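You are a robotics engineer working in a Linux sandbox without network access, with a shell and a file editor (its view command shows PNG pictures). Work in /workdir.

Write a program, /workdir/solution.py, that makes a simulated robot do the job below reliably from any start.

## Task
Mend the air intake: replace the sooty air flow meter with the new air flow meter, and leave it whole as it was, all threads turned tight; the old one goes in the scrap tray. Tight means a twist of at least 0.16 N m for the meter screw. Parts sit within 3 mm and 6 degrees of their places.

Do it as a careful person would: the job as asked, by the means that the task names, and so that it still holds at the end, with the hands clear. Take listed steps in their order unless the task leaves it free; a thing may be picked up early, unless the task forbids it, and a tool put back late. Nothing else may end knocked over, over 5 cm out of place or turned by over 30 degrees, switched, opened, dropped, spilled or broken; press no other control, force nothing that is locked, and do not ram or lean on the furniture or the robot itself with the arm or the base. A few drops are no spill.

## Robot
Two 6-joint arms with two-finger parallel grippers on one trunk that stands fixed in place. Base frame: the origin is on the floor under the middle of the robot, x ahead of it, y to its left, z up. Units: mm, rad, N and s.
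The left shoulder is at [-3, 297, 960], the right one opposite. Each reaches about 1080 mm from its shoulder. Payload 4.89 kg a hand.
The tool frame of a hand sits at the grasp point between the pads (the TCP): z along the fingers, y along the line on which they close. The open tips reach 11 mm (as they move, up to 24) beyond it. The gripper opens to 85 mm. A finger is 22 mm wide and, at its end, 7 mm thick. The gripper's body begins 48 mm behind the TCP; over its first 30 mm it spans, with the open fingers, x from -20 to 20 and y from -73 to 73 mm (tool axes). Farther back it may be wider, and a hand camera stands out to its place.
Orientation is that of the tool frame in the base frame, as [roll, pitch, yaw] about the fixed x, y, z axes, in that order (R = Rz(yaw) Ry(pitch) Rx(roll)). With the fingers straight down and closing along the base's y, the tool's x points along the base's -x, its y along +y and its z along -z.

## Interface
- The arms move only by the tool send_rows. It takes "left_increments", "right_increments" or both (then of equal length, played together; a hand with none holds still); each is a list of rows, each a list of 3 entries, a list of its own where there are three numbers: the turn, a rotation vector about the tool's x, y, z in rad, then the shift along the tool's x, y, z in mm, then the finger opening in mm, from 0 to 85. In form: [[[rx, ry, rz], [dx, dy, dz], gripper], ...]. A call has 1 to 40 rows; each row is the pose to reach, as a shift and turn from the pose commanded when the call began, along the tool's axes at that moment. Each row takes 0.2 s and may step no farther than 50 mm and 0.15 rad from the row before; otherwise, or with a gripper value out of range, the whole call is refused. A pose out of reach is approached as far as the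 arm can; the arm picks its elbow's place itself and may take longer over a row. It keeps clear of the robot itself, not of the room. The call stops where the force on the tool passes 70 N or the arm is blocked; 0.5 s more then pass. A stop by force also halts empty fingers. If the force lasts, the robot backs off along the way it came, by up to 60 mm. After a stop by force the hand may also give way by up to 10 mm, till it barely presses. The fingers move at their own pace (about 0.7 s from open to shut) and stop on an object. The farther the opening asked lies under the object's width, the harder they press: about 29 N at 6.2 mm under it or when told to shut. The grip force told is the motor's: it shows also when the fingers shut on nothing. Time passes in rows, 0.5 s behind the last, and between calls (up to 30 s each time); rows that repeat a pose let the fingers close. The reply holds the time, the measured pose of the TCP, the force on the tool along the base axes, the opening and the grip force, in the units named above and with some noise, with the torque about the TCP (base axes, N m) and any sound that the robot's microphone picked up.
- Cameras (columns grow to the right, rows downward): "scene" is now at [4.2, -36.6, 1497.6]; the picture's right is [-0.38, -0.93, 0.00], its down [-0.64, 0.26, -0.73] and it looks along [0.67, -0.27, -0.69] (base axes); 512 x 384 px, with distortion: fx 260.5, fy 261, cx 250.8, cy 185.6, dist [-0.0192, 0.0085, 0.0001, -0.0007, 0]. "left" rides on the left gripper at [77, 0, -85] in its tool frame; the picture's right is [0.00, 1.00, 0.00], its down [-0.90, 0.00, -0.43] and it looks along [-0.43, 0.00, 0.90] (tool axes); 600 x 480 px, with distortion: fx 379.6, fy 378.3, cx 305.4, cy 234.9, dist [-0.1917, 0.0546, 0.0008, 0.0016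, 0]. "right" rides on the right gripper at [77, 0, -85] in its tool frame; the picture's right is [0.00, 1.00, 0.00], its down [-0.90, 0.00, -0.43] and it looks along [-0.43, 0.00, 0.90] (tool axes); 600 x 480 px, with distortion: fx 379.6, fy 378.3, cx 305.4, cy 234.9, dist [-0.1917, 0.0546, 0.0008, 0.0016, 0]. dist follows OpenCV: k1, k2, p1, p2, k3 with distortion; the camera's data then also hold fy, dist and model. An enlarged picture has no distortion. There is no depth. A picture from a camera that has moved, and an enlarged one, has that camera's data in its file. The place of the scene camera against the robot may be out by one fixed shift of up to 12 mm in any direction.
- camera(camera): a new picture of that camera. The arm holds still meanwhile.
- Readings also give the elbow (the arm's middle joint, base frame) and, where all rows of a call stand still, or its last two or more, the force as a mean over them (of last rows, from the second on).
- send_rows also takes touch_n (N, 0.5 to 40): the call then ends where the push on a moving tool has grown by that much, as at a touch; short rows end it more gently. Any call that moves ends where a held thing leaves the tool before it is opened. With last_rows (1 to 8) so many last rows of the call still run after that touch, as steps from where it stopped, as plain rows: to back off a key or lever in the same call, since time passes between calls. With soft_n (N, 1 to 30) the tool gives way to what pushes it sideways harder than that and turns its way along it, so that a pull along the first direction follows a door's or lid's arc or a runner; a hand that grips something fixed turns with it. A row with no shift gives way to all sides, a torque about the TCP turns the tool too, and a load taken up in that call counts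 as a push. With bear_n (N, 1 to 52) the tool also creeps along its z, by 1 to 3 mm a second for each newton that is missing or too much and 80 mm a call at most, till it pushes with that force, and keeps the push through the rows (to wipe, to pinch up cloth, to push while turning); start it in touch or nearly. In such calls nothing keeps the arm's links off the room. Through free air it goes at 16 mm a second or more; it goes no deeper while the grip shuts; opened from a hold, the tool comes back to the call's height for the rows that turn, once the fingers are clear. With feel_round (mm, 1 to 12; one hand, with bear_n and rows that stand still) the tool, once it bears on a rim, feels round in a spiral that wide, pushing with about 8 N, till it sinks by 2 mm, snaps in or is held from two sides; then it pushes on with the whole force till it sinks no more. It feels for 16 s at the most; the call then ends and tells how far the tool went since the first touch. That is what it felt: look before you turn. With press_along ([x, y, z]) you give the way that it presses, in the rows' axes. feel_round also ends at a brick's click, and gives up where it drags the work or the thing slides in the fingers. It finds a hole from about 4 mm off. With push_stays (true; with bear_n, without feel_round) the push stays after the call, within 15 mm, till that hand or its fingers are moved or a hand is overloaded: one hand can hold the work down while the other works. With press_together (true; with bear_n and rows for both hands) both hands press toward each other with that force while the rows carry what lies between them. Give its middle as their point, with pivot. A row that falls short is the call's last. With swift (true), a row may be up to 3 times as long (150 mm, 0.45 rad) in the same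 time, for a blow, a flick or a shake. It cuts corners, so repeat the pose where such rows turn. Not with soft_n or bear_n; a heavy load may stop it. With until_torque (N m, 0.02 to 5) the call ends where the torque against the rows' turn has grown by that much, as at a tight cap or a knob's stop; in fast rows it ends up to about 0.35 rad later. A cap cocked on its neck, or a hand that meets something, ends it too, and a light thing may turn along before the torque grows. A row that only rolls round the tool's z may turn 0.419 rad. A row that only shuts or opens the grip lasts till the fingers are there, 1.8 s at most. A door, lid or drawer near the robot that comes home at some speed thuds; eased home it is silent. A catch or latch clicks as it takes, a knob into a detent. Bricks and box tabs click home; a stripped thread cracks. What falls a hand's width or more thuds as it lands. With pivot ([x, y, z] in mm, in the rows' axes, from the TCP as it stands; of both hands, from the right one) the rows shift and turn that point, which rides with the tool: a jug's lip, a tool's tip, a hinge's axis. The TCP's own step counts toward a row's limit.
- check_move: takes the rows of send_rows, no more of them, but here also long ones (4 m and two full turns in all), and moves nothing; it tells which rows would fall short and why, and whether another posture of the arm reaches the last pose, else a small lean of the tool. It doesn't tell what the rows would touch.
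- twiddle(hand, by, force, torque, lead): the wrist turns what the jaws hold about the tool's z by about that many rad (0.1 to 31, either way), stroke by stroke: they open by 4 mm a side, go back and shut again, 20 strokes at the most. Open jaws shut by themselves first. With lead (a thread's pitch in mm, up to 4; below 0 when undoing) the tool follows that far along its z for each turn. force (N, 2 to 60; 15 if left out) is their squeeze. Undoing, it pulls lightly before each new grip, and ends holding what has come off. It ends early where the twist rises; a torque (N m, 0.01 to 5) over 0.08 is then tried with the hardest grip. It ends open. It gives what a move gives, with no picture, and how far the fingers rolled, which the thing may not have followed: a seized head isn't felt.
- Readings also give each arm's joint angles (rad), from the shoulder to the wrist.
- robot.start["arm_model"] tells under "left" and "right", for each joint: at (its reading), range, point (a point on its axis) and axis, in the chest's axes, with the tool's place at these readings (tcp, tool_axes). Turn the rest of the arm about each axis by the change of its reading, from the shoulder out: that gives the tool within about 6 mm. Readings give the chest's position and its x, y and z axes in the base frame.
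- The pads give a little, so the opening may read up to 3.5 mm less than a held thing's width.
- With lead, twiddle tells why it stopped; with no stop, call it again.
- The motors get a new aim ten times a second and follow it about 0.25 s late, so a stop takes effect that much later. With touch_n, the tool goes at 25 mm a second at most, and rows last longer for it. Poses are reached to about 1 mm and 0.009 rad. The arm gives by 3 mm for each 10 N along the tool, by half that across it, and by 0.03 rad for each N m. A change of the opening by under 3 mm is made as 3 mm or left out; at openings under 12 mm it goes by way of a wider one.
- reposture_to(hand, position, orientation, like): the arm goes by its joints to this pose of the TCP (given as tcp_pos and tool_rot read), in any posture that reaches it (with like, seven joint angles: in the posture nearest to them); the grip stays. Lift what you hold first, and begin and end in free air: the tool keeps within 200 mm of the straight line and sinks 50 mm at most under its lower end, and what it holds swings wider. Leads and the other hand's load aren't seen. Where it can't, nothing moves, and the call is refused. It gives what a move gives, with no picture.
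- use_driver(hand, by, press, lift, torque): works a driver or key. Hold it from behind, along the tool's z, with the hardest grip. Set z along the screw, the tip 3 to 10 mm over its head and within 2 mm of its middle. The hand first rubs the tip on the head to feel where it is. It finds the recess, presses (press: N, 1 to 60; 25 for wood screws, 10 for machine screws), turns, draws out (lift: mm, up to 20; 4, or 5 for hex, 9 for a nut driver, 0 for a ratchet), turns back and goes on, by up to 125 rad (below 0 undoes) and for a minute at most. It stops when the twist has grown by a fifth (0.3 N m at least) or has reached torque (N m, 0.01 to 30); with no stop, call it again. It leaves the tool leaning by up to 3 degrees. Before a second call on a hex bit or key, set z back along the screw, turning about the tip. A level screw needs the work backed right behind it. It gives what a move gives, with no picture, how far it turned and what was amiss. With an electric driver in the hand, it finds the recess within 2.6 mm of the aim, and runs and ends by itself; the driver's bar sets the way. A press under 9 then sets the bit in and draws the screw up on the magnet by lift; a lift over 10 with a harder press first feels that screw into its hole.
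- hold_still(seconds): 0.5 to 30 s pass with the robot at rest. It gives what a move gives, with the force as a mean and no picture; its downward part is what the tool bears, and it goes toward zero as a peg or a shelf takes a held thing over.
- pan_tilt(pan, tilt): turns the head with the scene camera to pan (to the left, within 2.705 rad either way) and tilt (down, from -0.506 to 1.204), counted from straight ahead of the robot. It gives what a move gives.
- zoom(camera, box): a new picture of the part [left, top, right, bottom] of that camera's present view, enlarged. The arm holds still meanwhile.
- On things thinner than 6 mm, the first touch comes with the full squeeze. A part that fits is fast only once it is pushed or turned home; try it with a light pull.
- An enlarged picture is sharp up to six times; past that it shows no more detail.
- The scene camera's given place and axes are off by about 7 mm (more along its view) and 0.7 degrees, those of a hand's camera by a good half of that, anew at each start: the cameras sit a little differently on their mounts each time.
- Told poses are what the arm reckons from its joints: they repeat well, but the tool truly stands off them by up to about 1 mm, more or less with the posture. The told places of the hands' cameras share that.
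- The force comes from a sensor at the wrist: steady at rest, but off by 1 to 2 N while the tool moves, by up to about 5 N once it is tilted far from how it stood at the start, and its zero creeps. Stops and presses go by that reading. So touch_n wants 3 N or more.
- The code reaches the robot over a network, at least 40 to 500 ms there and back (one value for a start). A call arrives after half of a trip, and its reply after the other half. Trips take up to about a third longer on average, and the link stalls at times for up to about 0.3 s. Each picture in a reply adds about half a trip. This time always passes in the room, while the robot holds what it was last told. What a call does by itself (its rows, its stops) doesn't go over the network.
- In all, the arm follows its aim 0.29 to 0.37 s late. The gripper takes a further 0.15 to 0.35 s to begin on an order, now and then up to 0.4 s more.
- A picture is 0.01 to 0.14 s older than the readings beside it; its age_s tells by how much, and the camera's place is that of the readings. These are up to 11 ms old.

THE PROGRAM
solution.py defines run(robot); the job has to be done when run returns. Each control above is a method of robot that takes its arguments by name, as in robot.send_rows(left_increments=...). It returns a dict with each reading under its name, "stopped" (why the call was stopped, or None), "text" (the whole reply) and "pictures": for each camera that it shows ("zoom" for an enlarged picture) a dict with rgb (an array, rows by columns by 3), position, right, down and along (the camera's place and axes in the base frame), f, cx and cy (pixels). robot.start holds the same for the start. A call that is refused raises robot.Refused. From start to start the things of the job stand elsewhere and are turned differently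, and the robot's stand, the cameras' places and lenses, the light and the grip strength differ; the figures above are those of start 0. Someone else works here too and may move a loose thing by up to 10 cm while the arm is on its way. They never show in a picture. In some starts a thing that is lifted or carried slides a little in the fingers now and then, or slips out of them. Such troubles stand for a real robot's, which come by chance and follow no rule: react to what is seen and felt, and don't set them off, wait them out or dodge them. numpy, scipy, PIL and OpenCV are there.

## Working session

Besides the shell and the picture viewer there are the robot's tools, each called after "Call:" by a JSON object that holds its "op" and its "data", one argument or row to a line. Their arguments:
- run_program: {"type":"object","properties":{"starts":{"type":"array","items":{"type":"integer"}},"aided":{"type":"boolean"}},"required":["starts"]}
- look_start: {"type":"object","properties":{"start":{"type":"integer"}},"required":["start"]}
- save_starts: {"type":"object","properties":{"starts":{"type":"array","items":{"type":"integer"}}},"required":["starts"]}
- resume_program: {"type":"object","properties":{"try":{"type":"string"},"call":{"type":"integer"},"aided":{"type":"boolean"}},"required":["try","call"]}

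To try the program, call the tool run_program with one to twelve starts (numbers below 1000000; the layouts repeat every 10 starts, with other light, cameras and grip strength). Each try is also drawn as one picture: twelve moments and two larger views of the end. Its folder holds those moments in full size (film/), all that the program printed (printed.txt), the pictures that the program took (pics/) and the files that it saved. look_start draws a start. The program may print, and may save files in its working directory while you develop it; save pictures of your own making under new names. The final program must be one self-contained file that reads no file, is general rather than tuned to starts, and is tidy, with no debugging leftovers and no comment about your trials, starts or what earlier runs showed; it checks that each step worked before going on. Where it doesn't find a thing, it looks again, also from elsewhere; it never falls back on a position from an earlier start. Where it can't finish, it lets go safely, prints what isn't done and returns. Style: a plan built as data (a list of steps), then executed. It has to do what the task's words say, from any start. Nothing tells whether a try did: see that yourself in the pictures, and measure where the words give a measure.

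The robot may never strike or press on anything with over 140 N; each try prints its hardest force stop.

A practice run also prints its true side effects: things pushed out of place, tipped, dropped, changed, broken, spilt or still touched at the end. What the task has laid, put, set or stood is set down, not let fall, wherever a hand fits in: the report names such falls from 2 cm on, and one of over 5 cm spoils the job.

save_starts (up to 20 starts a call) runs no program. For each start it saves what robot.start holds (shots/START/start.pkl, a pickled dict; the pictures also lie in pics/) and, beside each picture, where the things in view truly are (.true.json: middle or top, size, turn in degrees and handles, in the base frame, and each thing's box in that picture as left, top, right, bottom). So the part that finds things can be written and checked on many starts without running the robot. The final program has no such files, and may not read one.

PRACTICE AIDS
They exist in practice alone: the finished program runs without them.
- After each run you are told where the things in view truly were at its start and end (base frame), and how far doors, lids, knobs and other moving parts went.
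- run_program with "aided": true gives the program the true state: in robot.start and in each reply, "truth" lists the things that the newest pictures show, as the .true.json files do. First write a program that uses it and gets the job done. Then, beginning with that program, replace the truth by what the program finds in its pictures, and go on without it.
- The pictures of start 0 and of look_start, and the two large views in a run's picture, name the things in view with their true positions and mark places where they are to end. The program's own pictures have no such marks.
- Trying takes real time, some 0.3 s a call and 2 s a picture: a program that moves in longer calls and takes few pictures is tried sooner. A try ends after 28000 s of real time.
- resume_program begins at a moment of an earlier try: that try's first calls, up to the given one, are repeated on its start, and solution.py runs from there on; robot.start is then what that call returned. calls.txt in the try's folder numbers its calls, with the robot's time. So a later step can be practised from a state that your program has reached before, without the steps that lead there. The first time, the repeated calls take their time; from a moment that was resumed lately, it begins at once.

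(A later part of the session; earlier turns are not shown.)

```bash
cd /workdir/dev; cat p60_job.py p90_plan.py
```

```text
# ---------------------------------------------------------------- the job

def lean_of(tool):
    return math.pi - tool.tilt


def spun(pose, count):
    """A pose turned about the upright through its origin in so many even steps."""
    return [Pose(pose.p, rz(2 * math.pi * k / count) @ pose.R) for k in range(count)]


class Job:
    """The steps of the job. Each looks at how things stand, so it can be begun again after a trouble."""

    def __init__(self, robot):
        self.room = Room()
        self.left, self.right = Arm(robot, "left"), Arm(robot, "right")
        self.sight = Sight(robot, self.room, self.right)
        self.depot = self.left_post = self.driver_yaw = None
        self.heads = [None, None]

    # ---- taking and letting go

    def fits_hand(self, tool, opening, name, least=2.0):
        """The least gap on the way in along the fingers, and out upwards; None if it is too small."""
        poses = [tool, tool.backed(20.0), tool.backed(55.0), tool.moved(25.0 * UP), tool.moved(65.0 * UP)]
        gap = self.room.hand_gap(tool, opening - 12.0, (name,))
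        for pose in poses:
            if gap > least:
                gap = min(gap, self.room.clearance(self.right, pose, opening, (name,), loaded=False))
        if gap <= least:
            return None
        return gap if self.right.chain.posture(tool.moved(95.0 * UP)) is not None else min(gap, 3.0)

    def awkward(self, tool):
        """A cost for leaning fingers and past failures, and a small one for a far reach and a camera on the far side."""
        wrist = flat(tool.backed(240.0).p - self.right.base)
        cost = lean_of(tool) ** 2 + 0.5 * self.room.failures_near(tool)
        return cost + max(0.0, np.linalg.norm(wrist) - 600.0) / 2000.0 + 0.02 * (tool.R[:, 0] @ unit(wrist))

    def best_place(self, name, in_hand, width, targets, steepest=1.3):
        """Of some poses for a held thing, the one that the hand reaches best, with its cost."""
        best = (math.inf, None)
        tools = [(target, target @ in_hand.inverse()) for target in targets]
        for cost, target, tool in sorted(((self.awkward(tool), target, tool) for target, tool in tools
                                          if lean_of(tool) < steepest), key=lambda t: t[0]):
            if cost + 0.15 > best[0]:
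                break
            gap = self.fits_hand(tool, width + 14.0, name)
            if gap is not None and cost + 1.5 / gap < best[0]:
                best = (cost + 1.5 / gap, target)
        return best

    def choose_grasp(self, name, pose, *wishes, steepest=1.3):
        """The grasp on a thing at a pose that serves best to bring it to another. A wish is some
        grasps and some such poses; the first wish that can be met counts."""
        for grasps, targets in wishes:
            best = (math.inf, None)
            for cost, grasp in sorted(((grasp.cost + self.awkward(pose @ grasp.tool), grasp) for grasp in grasps
                                       if lean_of(pose @ grasp.tool) < 1.0), key=lambda option: option[0]):
                gap = self.fits_hand(pose @ grasp.tool, grasp.width + 14.0, name) if cost < best[0] else None
                if gap is not None and cost + 1.5 / gap < best[0]:
                    cost += 1.5 / gap + self.best_place(name, grasp.tool.inverse(), grasp.width, targets, steepest)[0]
                    best = (cost, grasp) if cost < best[0] else best
            if best[1]:
                return best[1]
        raise Cramped(f"the hand cannot get at the {name}")

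    def roomier(self, name):
        """Shifts along the bench that give a lying thing more room, the best first."""
        points = self.room[name](skin(KINDS[name].parts, 7.0))
        points[:, 2] = np.maximum(points[:, 2], self.sight.level + 22.0)
        middle = points.mean(axis=0)

        def gap(shift):
            return self.room.gap(np.c_[points + shift, np.zeros(len(points))], (name, "bench"))

        shifts = [length * heading(yaw) for yaw in np.radians(np.arange(0, 360, 15)) for length in (22.0, 45.0)]
        shifts = [shift for shift in shifts if min(gap(s * shift) for s in (0.2, 0.45, 0.7, 1.0)) > min(gap(0.0), 0.0) - 1.5
                  and self.sight.inside_edges(middle + shift) > min(self.sight.inside_edges(middle), 70.0)]
        return sorted(shifts, key=lambda shift: -min(gap(shift), 40.0) - shift @ unit(flat(self.right.base - middle)) / 3)

    def choose_push(self, name):
        """The tool poses at the start and the end of a push with shut fingers that gives a thing more room."""
        arm, room, thing = self.right, self.room, self.room.things[name]
        points, finger = thing.pose(skin(KINDS[name].seen, 7.0)), np.vstack(hand_balls(0.0)[:2])[:, :3]
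        middle, shifts = points.mean(axis=0), self.roomier(name)
        heights = np.arange(max(points[:, 2].min(), self.sight.level) + 5.0, points[:, 2].max() - 4.0, 6.0)[:5]
        for some, aside in itertools.product((shifts[:10], shifts[10:]), (0.0, 14.0, -14.0)):
            for shift, height, lean, swing in itertools.product(some, heights, (0.0, 0.4, 0.8), (0, 0.7, -0.7, 1.5, -1.5)):
                way, axes = unit(shift), facing(yaw_of(middle - arm.base) + swing, lean)
                tips = at_height(middle, height + 11.0 * math.sin(lean)) + aside * np.cross(UP, way)
                start = Pose(tips, axes).backed(finger_reach(0.0))
                fingers = np.vstack([start(finger) + z * UP for z in (0.0, 10.0, 20.0)])
                near = thing.distance(fingers - np.arange(0.0, 110.0, 2.0)[:, None, None] * way).min(axis=1) < 4.0
                start = start.moved(-2.0 * np.argmin(near) * way)
                path = [start.moved(s * (shift + 4.0 * way) + z * UP) for z in (0.0, 30.0, 70.0) for s in (0.0, 0.5, 1.0)]
                if near[:3].all() and not room.failures_near(start) \
                        and all(room.clearance(arm, tool, 0.0, (name,)) > 1.5 for tool in path):
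                    return start, path[2]
        raise Trouble(f"the hand can neither take nor push the {name}")

    def nudge(self, name):
        """Push a lying thing along the bench with shut fingers, to where it has more room."""
        arm, room = self.right, self.room
        start, end = self.choose_push(name)
        room.failures.append(start)
        room.travel(arm, start.moved(70.0 * UP), 0.0)
        if arm.feel(start, 6.0, 5.0) < 2.0:
            arm.feel(end, 8.0, 4.0)
            room.put(name, room[name].moved(flat(arm.tool.p - start.p)))
            arm.go(arm.aim.moved(3.0 * unit(start.p - end.p)))
        arm.go(arm.aim.moved(70.0 * UP), step=15.0)
        arm.grip(50.0)

    def take(self, name, grasp):
        """Close the right hand on a thing."""
        arm, tool = self.right, self.room[name] @ grasp.tool
        self.room.travel(arm, tool.backed(55.0), grasp.width + 14.0)
        if not self.seated(name) and not self.sight.still_there(name):
            raise Trouble(f"the {name} is no longer where it was")
        if arm.feel(tool, 6.0, 5.0) > 2.0:
            self.room.failures.append(tool)
            raise Trouble(f"the fingers met something on the way to the {name}")
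        miss = (tool.inverse() @ arm.tool).p
        width = arm.grip(0.0)
        if not grasp.width - 4.0 < width < grasp.width + 4.0:
            arm.grip(grasp.width + 14.0)
            raise Trouble(f"the fingers closed to {width} mm, not on the {name}")
        arm.load = Load(name, KINDS[name].parts, grasp.tool.inverse().moved(-miss * [1, 0, 1]), width)
        self.room.remove(name)
        self.sight.lost.pop(name, None)

    def lift(self, force=15.0):
        """Lift the load well clear of any hole; a driver that slides meanwhile is lifted so much more."""
        arm, load = self.right, self.right.load
        floor = (arm.tool @ load.in_hand).p[2]
        if arm.feel(arm.aim.moved(85.0 * UP), force, 5.0) > 20.0:
            raise Trouble(f"the {load.name} does not come free")
        if load.shows_handle:
            self.sight.follow_driver()
            short = floor + 85.0 - (arm.tool @ load.in_hand).p[2]
            if short > 8.0:
                arm.feel(arm.aim.moved(short * UP), force, 5.0)

    def tool_for(self, pose):
        """The tool pose that brings the right hand's load to a pose."""
        return pose @ self.right.load.in_hand.inverse()

    def place_for_load(self, targets, steepest=1.3):
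        load = self.right.load
        return self.best_place(load.name, load.in_hand, load.width, targets, steepest)[1]

    def let_go(self, back=55.0):
        arm = self.right
        load, arm.load = arm.load, None
        self.room.put(load.name, arm.tool @ load.in_hand, load.parts)
        arm.grip(load.width + 14.0)
        arm.go(arm.aim.backed(back), step=12.0)

    def bring_over(self, name, places, height):
        """Bring the load that high over the best of some places on a standing thing, which may
        have been moved. Returns the place, or None if the hand reaches none as it holds the load."""
        for fresh in (False, True):
            place = self.place_for_load(places())
            if place is None:
                return None
            tools = [self.tool_for(place.moved(h * UP)) for h in np.arange(height, 0.0, -10.0)]
            self.room.travel(self.right, next(tool for tool in tools if self.right.chain.posture(tool) is not None))
            if fresh or self.sight.still_stands(name):
                return place
            self.sight.find_standing(name)

    def inspect_load(self):
        """Measure how the driver or a meter sits in the fingers, against the bare bench."""
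        arm, load = self.right, self.right.load
        stand, is_driver = self.room["stand"].p, load.name == "driver"
        for spot in self.sight.free_spots(45.0 if is_driver else 70.0, (self.depot.p + stand) / 2 if self.depot else stand)[:20]:
            for swing in np.radians([0, 45, -45, 90, -90, 135, -135, 180]):
                axes = rz(swing) @ arm.aim.R
                ray, height = axes @ (load.in_hand.p - CAMERA_AT), 45.0 if is_driver else 90.0
                tool = Pose(at_height(spot + ray * height / min(ray[2], -60.0), spot[2] + height) - axes @ load.in_hand.p, axes)
                if self.room.clearance(arm, tool) > 20.0:
                    self.room.travel(arm, tool)
                    return self.sight.inspect_driver() if is_driver else self.sight.inspect_meter()
        raise Trouble(f"there is no bare place over which to look at the {load.name}")

    def lower(self, place, early=12.0):
        """Lower the load till it rests, about at a pose, and let it go."""
        arm = self.right
        if arm.feel(self.tool_for(place.moved(-8.0 * UP)), 5.0, 2.5) > 8.0 + early:
            raise Trouble(f"the {arm.load.name} met something on its way down")
        if not arm.stopped and arm.force[2] < 2.0:
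            raise Trouble(f"there is nothing under the {arm.load.name}")
        self.let_go()

    def handy_places(self, name):
        """Sets of poses for a thing in the open, those first from which a meter is best stood upright."""
        base, stand = self.right.base, self.room["stand"].p
        spots = self.sight.free_spots(80.0, stand + 160.0 * unit(flat(base - stand)))[:12:4]
        if name == "driver":
            for tilt in np.radians([90, 65]):
                yield [pose for spot in spots for pose in lying_drivers(spot, tilt)]
            return
        for rests, facing_base in ((RESTS[:1], 0.3), (RESTS[:3], 0.3), (RESTS, -1.0), (TIPPED, -1.0)):
            yield [pose for spot in spots for pose in lying_meters(spot, rests)
                   if pose.R[:, 2] @ unit(flat(base - spot)) > facing_base]

    def grasp_for(self, name, grasps, targets, steepest=1.3):
        """A grasp with which a thing can be brought to one of some poses, or else into the open."""
        moving = DRIVER_GRASPS if name == "driver" else METER_GRASPS
        handy = [(moving, places) for places in self.handy_places(name)]
        try:
            return self.choose_grasp(name, self.room[name], (grasps, targets), steepest=steepest)
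        except Cramped:
            return self.choose_grasp(name, self.room[name], *handy)

    def can_take(self, name, grasps, targets, steepest):
        try:
            return self.grasp_for(name, grasps, targets, steepest) is not None
        except Cramped:
            return False

    def pick_up(self, name, grasps, targets, steepest=1.3):
        """Take a thing and lift it; one that the fingers cannot get round is pushed to where it has more room."""
        try:
            self.take(name, self.grasp_for(name, grasps, targets, steepest))
        except Cramped:
            if not self.seated(name):
                self.nudge(name)
            raise
        self.lift(30.0 if self.in_bore(self.right.tool @ self.right.load.in_hand) else 15.0)

    def lay_handier(self):
        """Lay the held thing down in the open, to take it anew."""
        name = self.right.load.name
        for places in self.handy_places(name):
            place = self.place_for_load(places)
            if place:
                self.room.travel(self.right, self.tool_for(place.moved(35.0 * UP)))
                return self.lower(place, 30.0)
        raise Trouble(f"there is no room to lay the {name} down")

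    def lose(self, name, pose):
        """Note that a thing has slipped out; a meter over the intake's bore has most likely sunk into it."""
        self.room.remove(name)
        self.sight.lost[name] = pose
        if name.endswith("meter") and self.in_bore(pose):
            self.room.put(name, self.room["intake"].moved(5.0 * UP))

    def recover(self):
        """After a trouble: let things settle, and get the right hand out of any narrow place."""
        arm = self.right
        arm.rest(1.5)
        if not arm.load and arm.opening == 0.0:
            arm.grip(min(85.0, arm.width + 14.0))
        if self.room.clearance(arm, arm.tool, q=arm.q) < 15.0:
            if not arm.load:
                arm.feel(arm.aim.backed(45.0), 25.0, 5.0)
            elif arm.feel(arm.aim.moved(60.0 * UP), 35.0, 5.0) > 15.0 and arm.stopped:
                self.let_go()
        if not arm.load and arm.opening < 40.0 and self.room.clearance(arm, arm.tool, 60.0, q=arm.q) > 15.0:
            arm.grip(60.0)

    def set_down(self):
        """Set whatever the right hand holds, but for the driver, down on bare bench."""
        arm = self.right
        if arm.load and arm.load.name != "driver":
            for spot in self.sight.free_spots(70.0, arm.tool.p)[:1]:
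                self.room.travel(arm, Pose(spot + 130.0 * UP, facing(yaw_of(spot - arm.base))))
            self.release(arm)

    def release(self, arm):
        """Lower a hand till it touches, and open it."""
        arm.feel(Pose(at_height(arm.aim.p, self.sight.level), arm.aim.R), 5.0, 5.0)
        arm.load = None
        arm.grip(50.0)
        arm.feel(arm.aim.moved(100.0 * UP), 20.0, 5.0)

    def clear_hands(self):
        for arm in (self.right, self.left):
            if arm.load:
                self.release(arm)
        self.sight.park(self.right)
        self.park_left()

    # ---- the first look

    def survey(self):
        self.park_left()
        self.sight.survey()

    def calibrate(self):
        self.sight.calibrate()

    def find_seat(self):
        self.heads = self.sight.find_seat()

    # ---- the meters

    def stand_places(self, name):
        """Upright poses in the stand; beside the other meter, only those that leave room round the ears."""
        stand, other = self.room["stand"], OLD if name == NEW else NEW
        places = [pose for hole in stand(STAND_HOLES) for pose in spun(Pose(hole), 24)]
        if other not in self.room or not self.sight.in_stand(self.room[other]):
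            return places
        return [pose for pose in places if np.linalg.norm(pose.p - self.room[other].p) > 30.0
                and abs(pose.R @ unit(EARS[1] - EARS[0]) @ stand.R[:, 1]) < 0.55]

    def in_bore(self, meter):
        off = meter.p - self.room["intake"].p
        return np.linalg.norm(flat(off)) < 3.0 and off[2] < PROBE + 25.0

    def seated(self, name):
        return name in self.room and self.in_bore(self.room[name])

    def locate(self, name):
        """The pose of a meter, from a fresh look unless it is in the intake."""
        if not self.seated(name):
            return self.sight.find_near(name)
        if self.room[name].p[2] > self.room["intake"].p[2] + 1.0:
            self.press_home(name)
        return self.room[name]

    def stand_meter(self, name):
        """Stand a meter upright in a hole of the meter stand."""
        arm, places = self.right, functools.partial(self.stand_places, name)
        for _ in range(5):
            if arm.load:
                self.lay_handier()
            if self.sight.in_stand(self.locate(name)):
                return
            self.pick_up(name, HEAD_GRASPS, places())
            place = self.bring_over("stand", places, PROBE + 26.0)
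            if place and abs(arm.width - arm.load.width) < 1.5:
                self.lower(place, 18.0)
        raise Trouble(f"the {name} does not stand in the stand")

    def tray_places(self):
        return lying_meters(self.room["tray"](TRAY_FLOOR * UP))

    def press_home(self, name):
        """Press with shut fingers on the meter in the intake; their height tells whether it is home."""
        arm, seat = self.right, self.room["intake"]
        tool = Pose(seat((HEAD_TOP + finger_reach(0.0)) * UP), facing(yaw_of(seat.p - arm.base)))
        self.room.travel(arm, tool.moved(50.0 * UP), 0.0)
        arm.feel(tool.moved(-14.0 * UP), 6.0, 4.0)
        if -4.0 < arm.tool.p[2] - tool.p[2] < 25.0:
            arm.send([(np.zeros(3), np.zeros(3))] * 10, bear_n=30.0)
        high = arm.tool.p[2] - tool.p[2]
        arm.move(tool.moved(50.0 * UP), step=12.0)
        arm.grip(50.0)
        if not -4.0 < high < 25.0:
            self.room.remove(name)
            self.sight.lost[name] = seat
        if abs(high) > 2.5:
            raise Trouble(f"the {name} does not sit in the intake")
        self.room.put(name, seat)

    def fit_new_meter(self):
        """Take the new meter from the stand and push it home in the intake."""
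        arm, seat = self.right, self.room["intake"]
        if not self.seated(NEW):
            if arm.load:
                self.inspect_load()
            else:
                self.stand_meter(NEW)
                upright = [grasp for grasp in HEAD_GRASPS if lean_of(grasp.tool) < 0.1]
                self.take(NEW, self.choose_grasp(NEW, self.room[NEW], (upright, [seat])))
                self.lift()
            self.room.travel(arm, self.tool_for(seat.moved((PROBE + 30.0) * UP)))
            if arm.feel(self.tool_for(seat.moved((PROBE - 14.0) * UP)), 6.0, 2.0) > 3.0:
                raise Trouble("the new meter does not go into the intake")
            arm.feel(self.tool_for(seat.moved(-9.0 * UP)), 35.0, 2.0)
            self.let_go()
        self.press_home(NEW)

    def scrap_old_meter(self):
        """Lay the old meter in the scrap tray."""
        for _ in range(4):
            if not self.right.load:
                if self.sight.tray_holds_meter() and OLD not in self.sight.lost:
                    return
                self.locate(OLD)
                self.pick_up(OLD, METER_GRASPS, self.tray_places())
            place = self.bring_over("tray", self.tray_places, 50.0)
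            if place:
                self.lower(place, 20.0)
            else:
                self.lay_handier()
        raise Trouble("the old meter does not lie in the tray")


# ---------------------------------------------------------------- the plan

# A meter is never carried with loose screws in its ears: they wait in the other one meanwhile.
PLAN = [
    ("look over the bench", Job.survey),
    ("calibrate the hand's camera", Job.calibrate),
    ("find the old meter in the intake", Job.find_seat),
    ("stand the new meter in the meter stand", Job.stand_meter, NEW),
    ("choose where to pass the driver", Job.choose_depot),
    ("bring the left hand there", Job.ready_left),
    ("fetch the driver", Job.fetch_driver),
    ("undo the first screw", Job.undo_screw, 0),
    ("undo the second screw", Job.undo_screw, 1),
    ("park the first screw in the new meter", Job.move_screw, 0, OLD, NEW),
    ("park the second screw in the new meter", Job.move_screw, 1, OLD, NEW),
    ("stand the old meter in the meter stand", Job.stand_meter, OLD),
    ("park the first screw in the old meter", Job.move_screw, 0, NEW, OLD),
    ("park the second screw in the old meter", Job.move_screw, 1, NEW, OLD),
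    ("push the new meter home", Job.fit_new_meter),
    ("set the first screw in the new meter", Job.move_screw, 0, OLD, NEW),
    ("set the second screw in the new meter", Job.move_screw, 1, OLD, NEW),
    ("drive the first screw tight", Job.drive_screw, 0),
    ("drive the second screw tight", Job.drive_screw, 1),
    ("stand the driver in its rack", Job.return_driver),
    ("lay the old meter in the scrap tray", Job.scrap_old_meter),
    ("take the hands clear", Job.clear_hands),
]
GIVE_UP = [
    ("set down what is held", Job.set_down),
    ("stand the driver in its rack", Job.return_driver),
    ("take the hands clear", Job.clear_hands),
]
ATTEMPTS, ALIKE = 30, 7


def carry_out(job, title, step, *arguments):
    """Do one step, again after a trouble unless the same one keeps coming; returns whether it worked."""
    troubles = collections.Counter()
    while sum(troubles.values()) < ATTEMPTS and ALIKE not in troubles.values():
        try:
            if troubles:
                job.recover()
            step(job, *arguments)
            return True
        except Exception as trouble:
            print(f"{title}: {trouble}")
            troubles[str(trouble)] += 1
            if isinstance(trouble, Slipped):
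                job.lose(trouble.name, trouble.pose)
    return False


def run(robot):
    job = Job(robot)
    for number, step in enumerate(PLAN):
        if not carry_out(job, *step):
            tidied = [step for step in GIVE_UP if carry_out(job, *step)]
            print("Not done: " + "; ".join(step[0] for step in PLAN[number:] if step not in tidied) + ".")
            return
    print("Done.")
```

```bash
cd /workdir/dev; cat p50_sight.py
```

```text
# ---------------------------------------------------------------- finding things

def find_screw(view, guess, reach):
    """The middle of the bright ring on a screw's head, on the level of the guess, or None."""
    image = np.exp(brightness(view) - 5.0)
    grid, scores = round_scores(view, image, guess, reach, (2.9, 3.65), (4.8, 6.0))
    best = np.unravel_index(scores.argmax(), scores.shape)
    if scores[best] < 0.15:
        return None
    centre, radius, share = trace_circle(view, image, grid[best], SCREW_RING, 0.7, ridge=True)
    return centre if share > 0.6 and abs(radius - SCREW_RING) < 0.25 else None


class Sight:
    """Finds things with the head's and the right hand's cameras and notes them in the room."""

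    def __init__(self, robot, room, arm):
        self.robot, self.room, self.arm = robot, room, arm
        self.head, self.eye = Eye(robot, "scene"), Eye(robot, "right", arm)
        self.gaze = np.array(robot.start["head pan, tilt"], float)
        self.glance = (0.0, 0.0)
        self.overview = self.bare = self.edges = self.shine = None
        self.lost = {}

    @property
    def level(self):
        return self.room["bench"].p[2]

    def parking(self, arm):
        """A place for an arm out of the way, before its shoulder."""
        shift = [330.0, -130.0, 100.0] if arm.side == "left" else [400.0, -120.0, 120.0]
        return Pose(at_height(arm.base, arm.chain.points[1][2]) + shift, facing(yaw_of(shift)))

    def park(self, arm):
        self.room.travel(arm, self.parking(arm))

    def overviews(self):
        """Pictures of the bench from the head, which looks about for as long as more are wanted."""
        self.park(self.arm)
        for glance in ((0.0, 0.0), (0.5, 0.1), (-0.4, 0.1), (0.0, -0.25)):
            if glance != self.glance:
                self.glance = glance
                self.robot.pan_tilt(pan=float(self.gaze[0] + glance[0]), tilt=float(min(self.gaze[1] + glance[1], 1.2)))
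            wide = self.head.picture()
            yield self.head.look(wide.p + 1000.0 * wide.R[:, 2], 520.0)

    def look_round(self, target, half, distance, pitch, count, upright=False, skip=()):
        """Enlarged pictures of a place from several sides."""
        views = [self.eye.look(target, half) for _ in self.room.tour(self.arm, target, distance, pitch, count, upright, skip)]
        if len(views) < min(count, 2):
            raise Trouble(f"the hand's camera gets no view of {np.round(target)}")
        return views

    def ignored(self, view, name):
        """Where in a view other dark things, the hand's own fingers and their load are."""
        dark = [solid for other, solid in self.room.things.items()
                if other != name and other in ("intake", NEW, OLD, "driver", "left arm")]
        parts = view.hand + view.load + ([] if name == "driver" else [part for solid in dark for part in solid.parts])
        size = 2 * round(1.5 * view.focal[0] / 250.0) + 1
        return cv2.dilate(paint(view, parts), np.ones((size, size), np.uint8))

    def blocks(self, name):
        """What a thing can neither enter nor be seen through."""
        names = ("bench", "stand", "rack", "tray", "left arm") if name != "driver" else ("bench", "intake", "left arm")
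        return [self.room.things[other] for other in names if other in self.room and other != name]

    # ---- things that stand on the bench

    def spot(self, view, name, near=None, within=900.0, sized=False):
        """A rough pose of a standing thing from one picture, or None."""
        kind, shade = KINDS[name], brightness(view)

        def fits(pose):
            if np.linalg.norm(flat(pose.p - (self.arm.base if near is None else near))) > within:
                return False
            if name != "stand":
                return name != "rack" or np.linalg.norm(pose.p - self.room["stand"].p) > 60.0
            wood, holes = (view.sample(shade, pose(points)[None]) for points in (STAND_HOLES * [1, 0, 1], STAND_HOLES))
            return (wood - holes).max() > 0.4

        level = None if sized else self.level + kind.height
        return spot(view, kind.feature(view), kind.levels, kind.seen, level, kind.period, fits,
                    convex=name not in ("intake", "rack"), least=0.7 if name in ("stand", "leaflet") else 0.55)

    def map_bench(self):
        """Note all that the head's first pictures show."""
        close_up, wide = self.overview
        for name in ("intake", "leaflet", "tray", "driver", "rack"):
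            near = self.room["driver"].p if name == "rack" and "driver" in self.room else self.room["stand"].p
            pose = self.spot(close_up, name, near, 60.0 if name == "rack" else 900.0)
            if pose:
                self.room.put(name, pose)
        self.bare = self.bare_places(close_up)
        self.edges = ConvexHull(np.vstack([self.bare, self.bare_places(wide)])[:, :2]).equations

    def bare_places(self, view):
        """Points at which a view shows bare bench, each with the room round it."""
        places = level_grid(self.room["stand"].p, 800.0, 10.0)
        free = view.shows(places)
        for solid in self.room.others("bench"):
            free &= ~solid.hides(view.p, places)
        close = free & (np.linalg.norm(places - self.room["stand"].p, axis=-1) < 220.0)
        for feature, tolerance in ((warmth, 0.09), (brightness, 0.4)):
            values = view.sample(feature(view), places)
            free &= np.abs(values - np.median(values[close])) < tolerance
        labels = ndimage.label(ndimage.binary_opening(free))[0]
        bare = labels == 1 + np.bincount(labels[close])[1:].argmax()
        return np.c_[places[bare], 10.0 * ndimage.distance_transform_edt(bare)[bare] - 5.0]

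    def inside_edges(self, place):
        """How far a place lies inside the bench's edges."""
        return -(self.edges @ [place[0], place[1], 1.0]).max()

    def free_spots(self, radius, near, apart=25.0):
        """Bare places on the bench, some way apart, the nearest to a point first."""
        places = self.bare[self.bare[:, 3] > radius, :3]
        for solid in self.room.others("bench", "left arm"):
            places = places[solid.distance(places + 10.0 * UP) > radius]
        spots = []
        while len(places) and len(spots) < 40:
            spots.append(places[np.linalg.norm(flat(near)[:2] - places[:, :2], axis=1).argmin()])
            places = places[np.linalg.norm(places - spots[-1], axis=1) > apart]
        return spots

    def survey(self):
        """Find the meter stand, whose size tells the bench's height, and the things round it."""
        for view in self.overviews():
            stand = self.spot(view, "stand", within=1200.0, sized=True)
            if stand:
                stand = fit_outline([view], warmth, STAND, stand, [0, 0, 0.1, 40, 40, 40], [6, 4, 3], 0.03)[0]
                self.room.put("bench", Pose(stand.p), BENCH)
                self.room.put("stand", stand)
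                self.overview = (view, self.head.wide)
                return self.map_bench()
        raise Trouble("the meter stand is not to be seen")

    def calibrate(self):
        """Learn how the hand's camera sits on its mount, and the bench's height, from the stand's holes."""
        target = self.room["stand"]([0, 0, STAND_TOP])
        for _ in self.room.tour(self.arm, target, 330.0, 20, 2):
            view = self.eye.picture()
            stand = self.spot(view, "stand", target, 250.0, sized=True)
            if stand:
                break
        else:
            self.survey()
            raise Trouble("the meter stand is not where it was")
        stand = fit_outline([view], warmth, STAND, stand, [0, 0, 0.1, 20, 20, 20], [4, 3, 2], 0.03)[0]
        self.room.put("bench", Pose(stand.p), BENCH)
        self.room.put("stand", stand)
        marks, sightings = stand(STAND_HOLES), []
        for distance, pitch, count in ((225.0, 42, 2), (185.0, 14, 4)):
            for view in self.look_round(marks.mean(axis=0), 68.0, distance, pitch, count, upright=pitch < 20):
                holes = [find_hole(view, mark, STAND_HOLE, 18.0) for mark in marks]
                sightings += [(view, k, view.project(hole)) for k, hole in enumerate(holes) if hole is not None]
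        if len(sightings) < 6:
            raise Trouble("the stand's holes are not to be seen")
        mount, marks, misses = fit_mount(sightings, marks, np.linalg.norm(STAND_HOLES[1] - STAND_HOLES[0]))
        if misses.max() > 0.8:
            raise Trouble("the views of the stand do not agree")
        self.eye.mount = mount
        stand = Pose(marks.mean(axis=0) - STAND_TOP * UP, rz(yaw_of(marks[1] - marks[0]) - math.pi / 2))
        self.room.put("bench", Pose(stand.p), BENCH)
        self.room.put("stand", stand)
        seen = self.spot(self.overview[0], "stand", stand.p, 40.0)
        if seen:
            self.head.mount[3:] += self.overview[0].told_R.T @ (stand.p - seen.p)
        for view in self.overview:
            view.remount(self.head.mount)
        self.map_bench()

    def rough_places(self, name):
        """Where a standing thing may be: where it last was, then where the head sees it."""
        if name in self.room:
            yield self.room[name]
        for view in self.overviews():
            pose = self.spot(view, name, self.room["stand"].p)
            if pose:
                self.note_standing(name, pose)
                yield pose

    def note_standing(self, name, pose):
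        """Note the pose of a standing thing; meters go along with the stand."""
        if name == "stand":
            old = self.room[name]
            pose = Pose(pose.p, rz(old.yaw + wrap(pose.yaw - old.yaw, math.pi)))
            for meter in [meter for meter in (NEW, OLD) if meter in self.room and self.in_stand(self.room[meter])]:
                self.room.put(meter, pose @ old.inverse() @ self.room[meter])
        self.room.put(name, pose)

    def fit_standing(self, view, name, pose):
        kind = KINDS[name]
        return fit_outline([view], kind.feature, kind.seen, pose, [0, 0, 0.1, 5, 5, 0], [4, 2, 1.5], 0.03,
                           ignored=[self.ignored(view, name)])

    def find_standing(self, name):
        """Find the stand, the rack or the tray from close by."""
        top = np.vstack(KINDS[name].parts)[:, 2].max()
        for rough in self.rough_places(name):
            for _ in self.room.tour(self.arm, rough([0, 0, top]), 270.0, 20, 2, skip=(name,)):
                view = self.eye.look(rough([0, 0, top / 2]), 135.0)
                pose = self.spot(view, name, rough.p, 200.0)
                if not pose:
                    view = self.eye.picture()
                    pose = self.spot(view, name, rough.p, 200.0)
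                pose, share = self.fit_standing(view, name, pose) if pose else (None, 0.0)
                if share > 0.3:
                    if name == "rack":
                        hole = find_hole(self.eye.look(pose(top * UP), 25.0), pose(top * UP), RACK_HOLE, 8.0)
                        pose = pose if hole is None else Pose(hole - top * UP, pose.R)
                    self.note_standing(name, pose)
                    return self.room[name]
        raise Trouble(f"the {name} is not to be seen")

    def still_stands(self, name):
        """Whether a picture from where the hand is shows a standing thing at its noted pose."""
        seen, share = self.fit_standing(self.eye.picture(), name, self.room[name])
        return share > 0.45 and np.linalg.norm(seen.p - self.room[name].p) < 3.0

    def tray_holds_meter(self):
        """Whether something of a meter's size hides the tray's floor, and nothing lies over its rim."""
        tray = self.find_standing("tray")
        view = self.eye.look(tray(12.0 * UP), 100.0)
        inside = level_grid(12.0 * UP, 60.0, 1.0)[15:-15]
        rim = np.vstack([np.linspace(a, b, 60) for a, b in itertools.pairwise(
            np.array([[1, 1, 1], [-1, 1, 1], [-1, -1, 1], [1, -1, 1], [1, 1, 1]]) * [66.0, 51.0, 24.0])])[None]
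        inside, rim = (view.sample(redness(view), tray(points)) for points in (inside, rim))
        dull = 0.5 * np.median(inside)
        return np.sum(inside < dull) > 700 and ndimage.uniform_filter1d((rim[0] < dull) * 1.0, 8).max() < 0.9

    # ---- screws and the seat

    def screw_sightings(self, guess, reach):
        """Views that show a screw's head near a place, each with the head's middle on that level.
        Its ring shines only to some sides, so the side from which one was last seen is tried first."""
        for pitch, count, first in ((12, 2, self.shine), (8, 4, None)):
            for _ in self.room.tour(self.arm, guess, 175.0, pitch, count, True, (NEW, OLD), first):
                view = self.eye.look(guess, 18.0 + reach)
                point = find_screw(view, guess, reach)
                if point is not None:
                    self.shine = unit(point - view.p)
                    yield view, point

    def see_screw(self, meter, k, reach=4.0):
        """The head of the screw in an ear of a meter, however far it is turned in, or None."""
        guess, rays = meter(EARS[k] + 12.5 * UP), []
        for view, point in self.screw_sightings(guess, reach):
            for other, pixel in rays:
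                head, miss = meet([(other, pixel), (view, view.project(point))])
                if miss < 0.6 and np.linalg.norm(view.p - other.p) > 28.0 and abs(head[2] - guess[2]) < 12.0:
                    return head
            rays.append((view, view.project(point)))
        return None

    def see_loose_screw(self, meter, k):
        """The head of a screw that stands loose in an ear of a meter, or None."""
        return next((point for _, point in self.screw_sightings(meter(EARS[k] + SCREW_FREE * UP), 4.0)), None)

    def find_seat(self):
        """Find the old meter in the intake by its two screws and its brown connector; returns the screws' heads."""
        for rough in self.rough_places("intake"):
            self.room.put(OLD, rough)
            heads = [self.see_screw(rough, k, 20.0) for k in range(2)]
            if any(head is None for head in heads):
                continue
            if abs(np.linalg.norm(heads[1] - heads[0]) - np.linalg.norm(EARS[1] - EARS[0])) > 1.2:
                continue
            view, seats = self.eye.look(np.mean(heads, axis=0), 45.0), []
            for a, b in (heads, heads[::-1]):
                axes = rz(yaw_of(b - a) - yaw_of(EARS[1] - EARS[0]))
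                seat = Pose(at_height((a + b) / 2 - axes @ EARS.mean(axis=0), self.level + SEAT), axes)
                seats.append((view.sample(warmth(view), seat(level_grid([0, 21, 13.6], 4.0, 1.0))).mean(), seat, [a, b]))
            _, seat, heads = max(seats, key=lambda s: s[0])
            self.room.put("intake", seat)
            self.room.put(OLD, seat)
            return heads
        raise Trouble("the old meter's screws are not to be seen")

    # ---- things that may lie any way

    def fit(self, views, name, pose, stiff=(0.3, 0.3, 0.3, 8, 8, 8), reaches=(5, 4, 3, 2, 1.5, 1), axes=np.eye(3)):
        feature, least = EDGES[name]
        return fit_outline(views, feature, KINDS[name].seen, pose, stiff, reaches, least, self.blocks(name),
                           [self.ignored(view, name) for view in views], axes)

    def variants(self, name, pose):
        """A pose and those that look much like it."""
        if name == "driver":
            ends = (Pose(np.zeros(3)), Pose([0, 0, 188.0], turn([math.pi, 0, 0])))
            return [pose @ end @ Pose(np.zeros(3), rz(a)) for end in ends for a in np.radians([0, 20, 40])]
        return [pose @ Pose(np.zeros(3), rz(a)) for a in np.radians([0, 180])]

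    def blobs_like(self, view, name):
        """Places at which a view shows a patch of about the colour and size of a thing, the likeliest first."""
        kind, found = KINDS[name], []
        image = kind.feature(view)
        known = self.ignored(view, name) | paint(view, self.room.things["leaflet"].parts if "leaflet" in self.room else [])
        for contour in blobs(np.where(known > 0, np.percentile(image, 20), image), kind.levels, 12, image.size / 6):
            place = view.on_level(contour[:, 0].mean(axis=0), self.level + 25.0)
            area = cv2.contourArea(contour) / view.scale(place) ** 2
            if 420.0 < area < 3600.0 and np.linalg.norm(flat(place - self.arm.base)) < 1150.0 and self.inside_edges(place) > -30.0:
                patch = cv2.drawContours(np.zeros(image.shape, np.uint8), [contour], 0, 1, -1)
                band = cv2.dilate(patch, np.ones((7, 7), np.uint8)) > patch
                contrast = np.median(image[patch > 0]) - np.median(image[band])
                found.append((min(contrast, 0.7) - 0.4 * abs(math.log(area / 1500.0)), place))
        places = []
        for worth, place in sorted(found, key=lambda f: -f[0]):
            if worth > 0.15 and all(np.linalg.norm(place - other) > 30.0 for other in places):
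                places.append(place)
        return places

    def places_about(self, name, centre, count):
        """Where the hand's camera sees the like of a thing, from high over a place."""
        for _ in self.room.tour(self.arm, at_height(centre, self.level + 60.0), 330.0, 12, count, skip=(name,)):
            yield from self.blobs_like(self.eye.picture(), name)[:2]

    def loose_places(self, name):
        """Where a loose thing may be: where it last was, then wherever a camera sees its like."""
        middle = np.vstack(KINDS[name].seen).mean(axis=0)
        if name in self.room:
            yield self.room[name](middle)
        last = self.room[name] if name in self.room else self.lost.get(name, self.room["stand"])
        yield from self.places_about(name, last(middle), 2)
        for view in self.overviews():
            yield from self.blobs_like(view, name)[:3] + self.blobs_like(self.head.wide, name)[:3]
        for other in ("intake", "rack", "stand"):
            if other in self.room:
                yield from self.places_about(name, self.room[other].p, 3)
        for centre in self.free_spots(30.0, last.p, 230.0):
            yield from self.places_about(name, centre, 1)

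    def guesses(self, name, views, place):
        """Sets of poses at which some views may show a thing near a place, the likelier first."""
        kind, ignored = KINDS[name], [self.ignored(view, name) for view in views]
        poses = search_poses(views, kind.feature, kind.seen, place, self.blocks(name), ignored)
        poses = [pose for guess in poses[:1 if name == "driver" else 3] for pose in self.variants(name, guess)]
        if name == "driver":
            yield poses
            return
        poses += [Pose(hole, rz(yaw)) for hole in self.room["stand"](STAND_HOLES)
                  if np.linalg.norm(flat(hole - place)) < 30.0 for yaw in np.radians(np.arange(0, 360, 30))]
        for more, rests, step in ((poses, RESTS + [ON_ITS_HEAD], 12), ([], TIPPED, 20)):
            lying = lying_meters(at_height(place, self.level), rests, step)
            yield more + sweep_poses(views, *EDGES[name], METER, lying, ignored)

    def find_near(self, name):
        """Measure a thing that should be close to its noted pose, or else search for it."""
        if name not in self.room:
            return self.find_loose(name)
        noted, middle = self.room[name], np.vstack(KINDS[name].seen).mean(axis=0)
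        if name == "driver":
            views = self.look_round(noted(middle), 55.0, 200.0, 50, 2, skip=(name,))
        else:
            views = self.look_round(noted(8.0 * UP), 46.0, 180.0, 16, 2, upright=True, skip=(name,))
        pose, share = self.fit(views, name, noted, (0.05, 0.05, 0.1, 3, 3, 3), (5, 3, 2, 1.5, 1, 0.6))
        if share < 0.55:
            if self.in_stand(noted):
                self.find_standing("stand")
            pose = self.find_loose(name)
            if not self.in_stand(pose):
                return pose
            views = self.look_round(pose(8.0 * UP), 46.0, 180.0, 16, 2, upright=True, skip=(name,))
        if name != "driver" and self.in_stand(pose):
            upright = Pose(at_height(pose(8.0 * UP), self.level + STAND_TOP), rz(pose.yaw))
            pose = self.fit(views, name, upright, (0, 0, 0.1, 3, 3, 0), (1.5, 1, 0.6))[0]
        self.room.put(name, pose)
        return pose

    def in_stand(self, meter):
        return meter.tilt < 0.08 and np.linalg.norm(self.room["stand"](STAND_HOLES) - meter.p, axis=1).min() < 3.5

    def fit_loose(self, name, place):
        """The pose at which a look from several sides best shows a thing about a place, and how well."""
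        best = (Pose(place), 0.0)
        try:
            views = self.look_round(place, 68.0, 235.0, 50 if name == "driver" else 27, 3, skip=(name, "bench"))
        except Trouble:
            return best
        for guesses in self.guesses(name, views, place):
            fits = [self.fit(views, name, pose) for pose in guesses]
            fits = [fit for fit in fits if fit[0](np.vstack(KINDS[name].parts))[:, 2].min() > self.level - 4.0]
            best = max(fits + [best], key=lambda fit: fit[1])
            if not 0.2 < best[1] < 0.5:
                break
        return best

    def find_loose(self, name):
        """Find a meter or the driver, however it lies; a find at the rim of the pictures is looked at anew."""
        middle, tried = np.vstack(KINDS[name].seen).mean(axis=0), []
        for place in self.loose_places(name):
            while sum(np.linalg.norm(place - other) < 25.0 for other in tried) < 2:
                tried.append(place)
                pose, share = self.fit_loose(name, place)
                off = np.linalg.norm(pose(middle) - place)
                if share > 0.5 and off < 50.0:
                    if name == "driver" and name in self.room:
                        turned = yaw_of(pose.R.T @ self.room[name].R[:, 0])
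                        pose = pose @ Pose(np.zeros(3), rz(turned - wrap(turned, math.pi / 3)))
                    self.room.put(name, pose)
                    return pose
                if share < 0.2 or off < 40.0:
                    break
                place = pose(middle)
        raise Trouble(f"the {name} is not to be found")

    def still_there(self, name):
        """Whether a picture from where the hand is shows the thing at its noted pose."""
        pose = self.room[name]
        middle = np.vstack(KINDS[name].seen).mean(axis=0)
        view = self.eye.look(pose(middle), 50.0)
        seen, share = self.fit([view], name, pose, (0.02, 0.02, 0.02, 2, 2, 0.5), (3, 2, 1))
        return share > 0.35 and np.linalg.norm(seen(middle) - pose(middle)) < 2.5

    def inspect_meter(self):
        """Measure how a meter sits in the fingers; returns whether it has slid between the pads."""
        tool, load = self.arm.tool, self.arm.load
        noted = tool @ load.in_hand
        view = self.eye.look(noted(-10.0 * UP), 58.0)
        fingers = [cv2.dilate(paint(view, view.hand), np.ones((11, 11), np.uint8))]
        feature, least = EDGES[load.name]

        def fit(pose, stiff, reaches):
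            return fit_outline([view], feature, METER, pose, stiff, reaches, least, ignored=fingers, axes=tool.R)

        slides = [tool @ Pose([0, 0, z], turn([0, angle, 0])) @ load.in_hand for z in (0, 6) for angle in (0, -0.2, 0.2)]
        seen, share = max((fit(pose, [0, 0.15, 0, 5, 0.5, 5], (6, 4, 3, 2, 1, 0.6)) for pose in slides), key=lambda f: f[1])
        slid = share > max(0.45, fit(noted, [0, 0.004, 0, 0.2, 0.2, 0.2], (1, 0.6))[1] + 0.12)
        if slid:
            load.in_hand = tool.inverse() @ seen
        return slid

    def see_handle(self):
        """The pose of the driver in the tool's frame, as its handle shows it. Depth is seen poorly,
        so it is taken to have slid only along itself, unless the picture clearly shows otherwise."""
        tool, load = self.arm.tool, self.arm.load
        load.square_handle(self.arm.width)
        middle = Pose(HANDLE_MIDDLE * UP)
        noted, parts = tool @ load.handle @ middle, [middle.inverse()(part) for part in HANDLE]
        across = unit(np.cross(tool.R[:, 1], noted.R[:, 2]))
        axes = np.column_stack([across, tool.R[:, 1], np.cross(across, tool.R[:, 1])])
        view = self.eye.look(noted(-10.0 * UP), 48.0)

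        def best(shifts, leans, stiff):
            guesses = [Pose(noted.p + axes @ [x, 0, z], turn(lean * axes[:, 1]) @ noted.R)
                       for x, z, lean in itertools.product(shifts, (0, -7, -14), leans)]
            return max((fit_outline([view], greenness, parts, guess, stiff, (6, 4, 3, 2, 1, 0.6), 0.05, axes=axes)
                        for guess in guesses), key=lambda fit: fit[1])

        slid = best([0.0], [0.0], [0.005, 0.005, 0.005, 0.3, 0.5, 6])
        shifted = best((0, -10, 10), (0, -0.2, 0.2), [0.005, 0.15, 0.005, 6, 0.5, 6])
        apart = abs((shifted[0].p - noted.p) @ across) > 4.0 or shifted[0].R[:, 2] @ noted.R[:, 2] < math.cos(0.08)
        pose, share = shifted if shifted[1] > slid[1] + 0.12 and (apart or slid[1] < 0.35) else slid
        if share < 0.35:
            raise Trouble("the driver is not to be seen in the fingers")
        return tool.inverse() @ pose @ middle.inverse()

    def inspect_driver(self):
        """Measure how the driver sits in the fingers: roughly by its handle, then by the end of its shank."""
        tool, load = self.arm.tool, self.arm.load
        load.handle = self.see_handle()
        pose = tool @ load.handle
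        view = self.eye.look(pose(8.0 * UP), 14.0)
        handle = cv2.dilate(paint(view, [pose(part) for part in HANDLE]), np.ones((21, 21), np.uint8))
        fine, share = fit_outline([view], darkness, SHANK, pose, [0, 0, 0, 2, 2, 0], (3.5, 2.5, 1.5, 0.8, 0.4), 0.04,
                                  ignored=[handle], axes=tool.R)
        load.in_hand = tool.inverse() @ (fine if share > 0.4 else pose)
        return load.in_hand, share

    def follow_driver(self):
        """Note how the driver has slid in the fingers; returns whether only along itself."""
        load, seen = self.arm.load, self.see_handle()
        slide = (load.handle.inverse() @ seen).p
        if np.linalg.norm(slide[:2]) > 2.2 or seen.R[:, 2] @ load.handle.R[:, 2] < math.cos(0.06):
            load.in_hand = load.handle = seen
            return False
        if abs(slide[2]) > 0.7:
            load.in_hand, load.handle = load.in_hand @ Pose(slide[2] * UP), load.handle @ Pose(slide[2] * UP)
        return True
```

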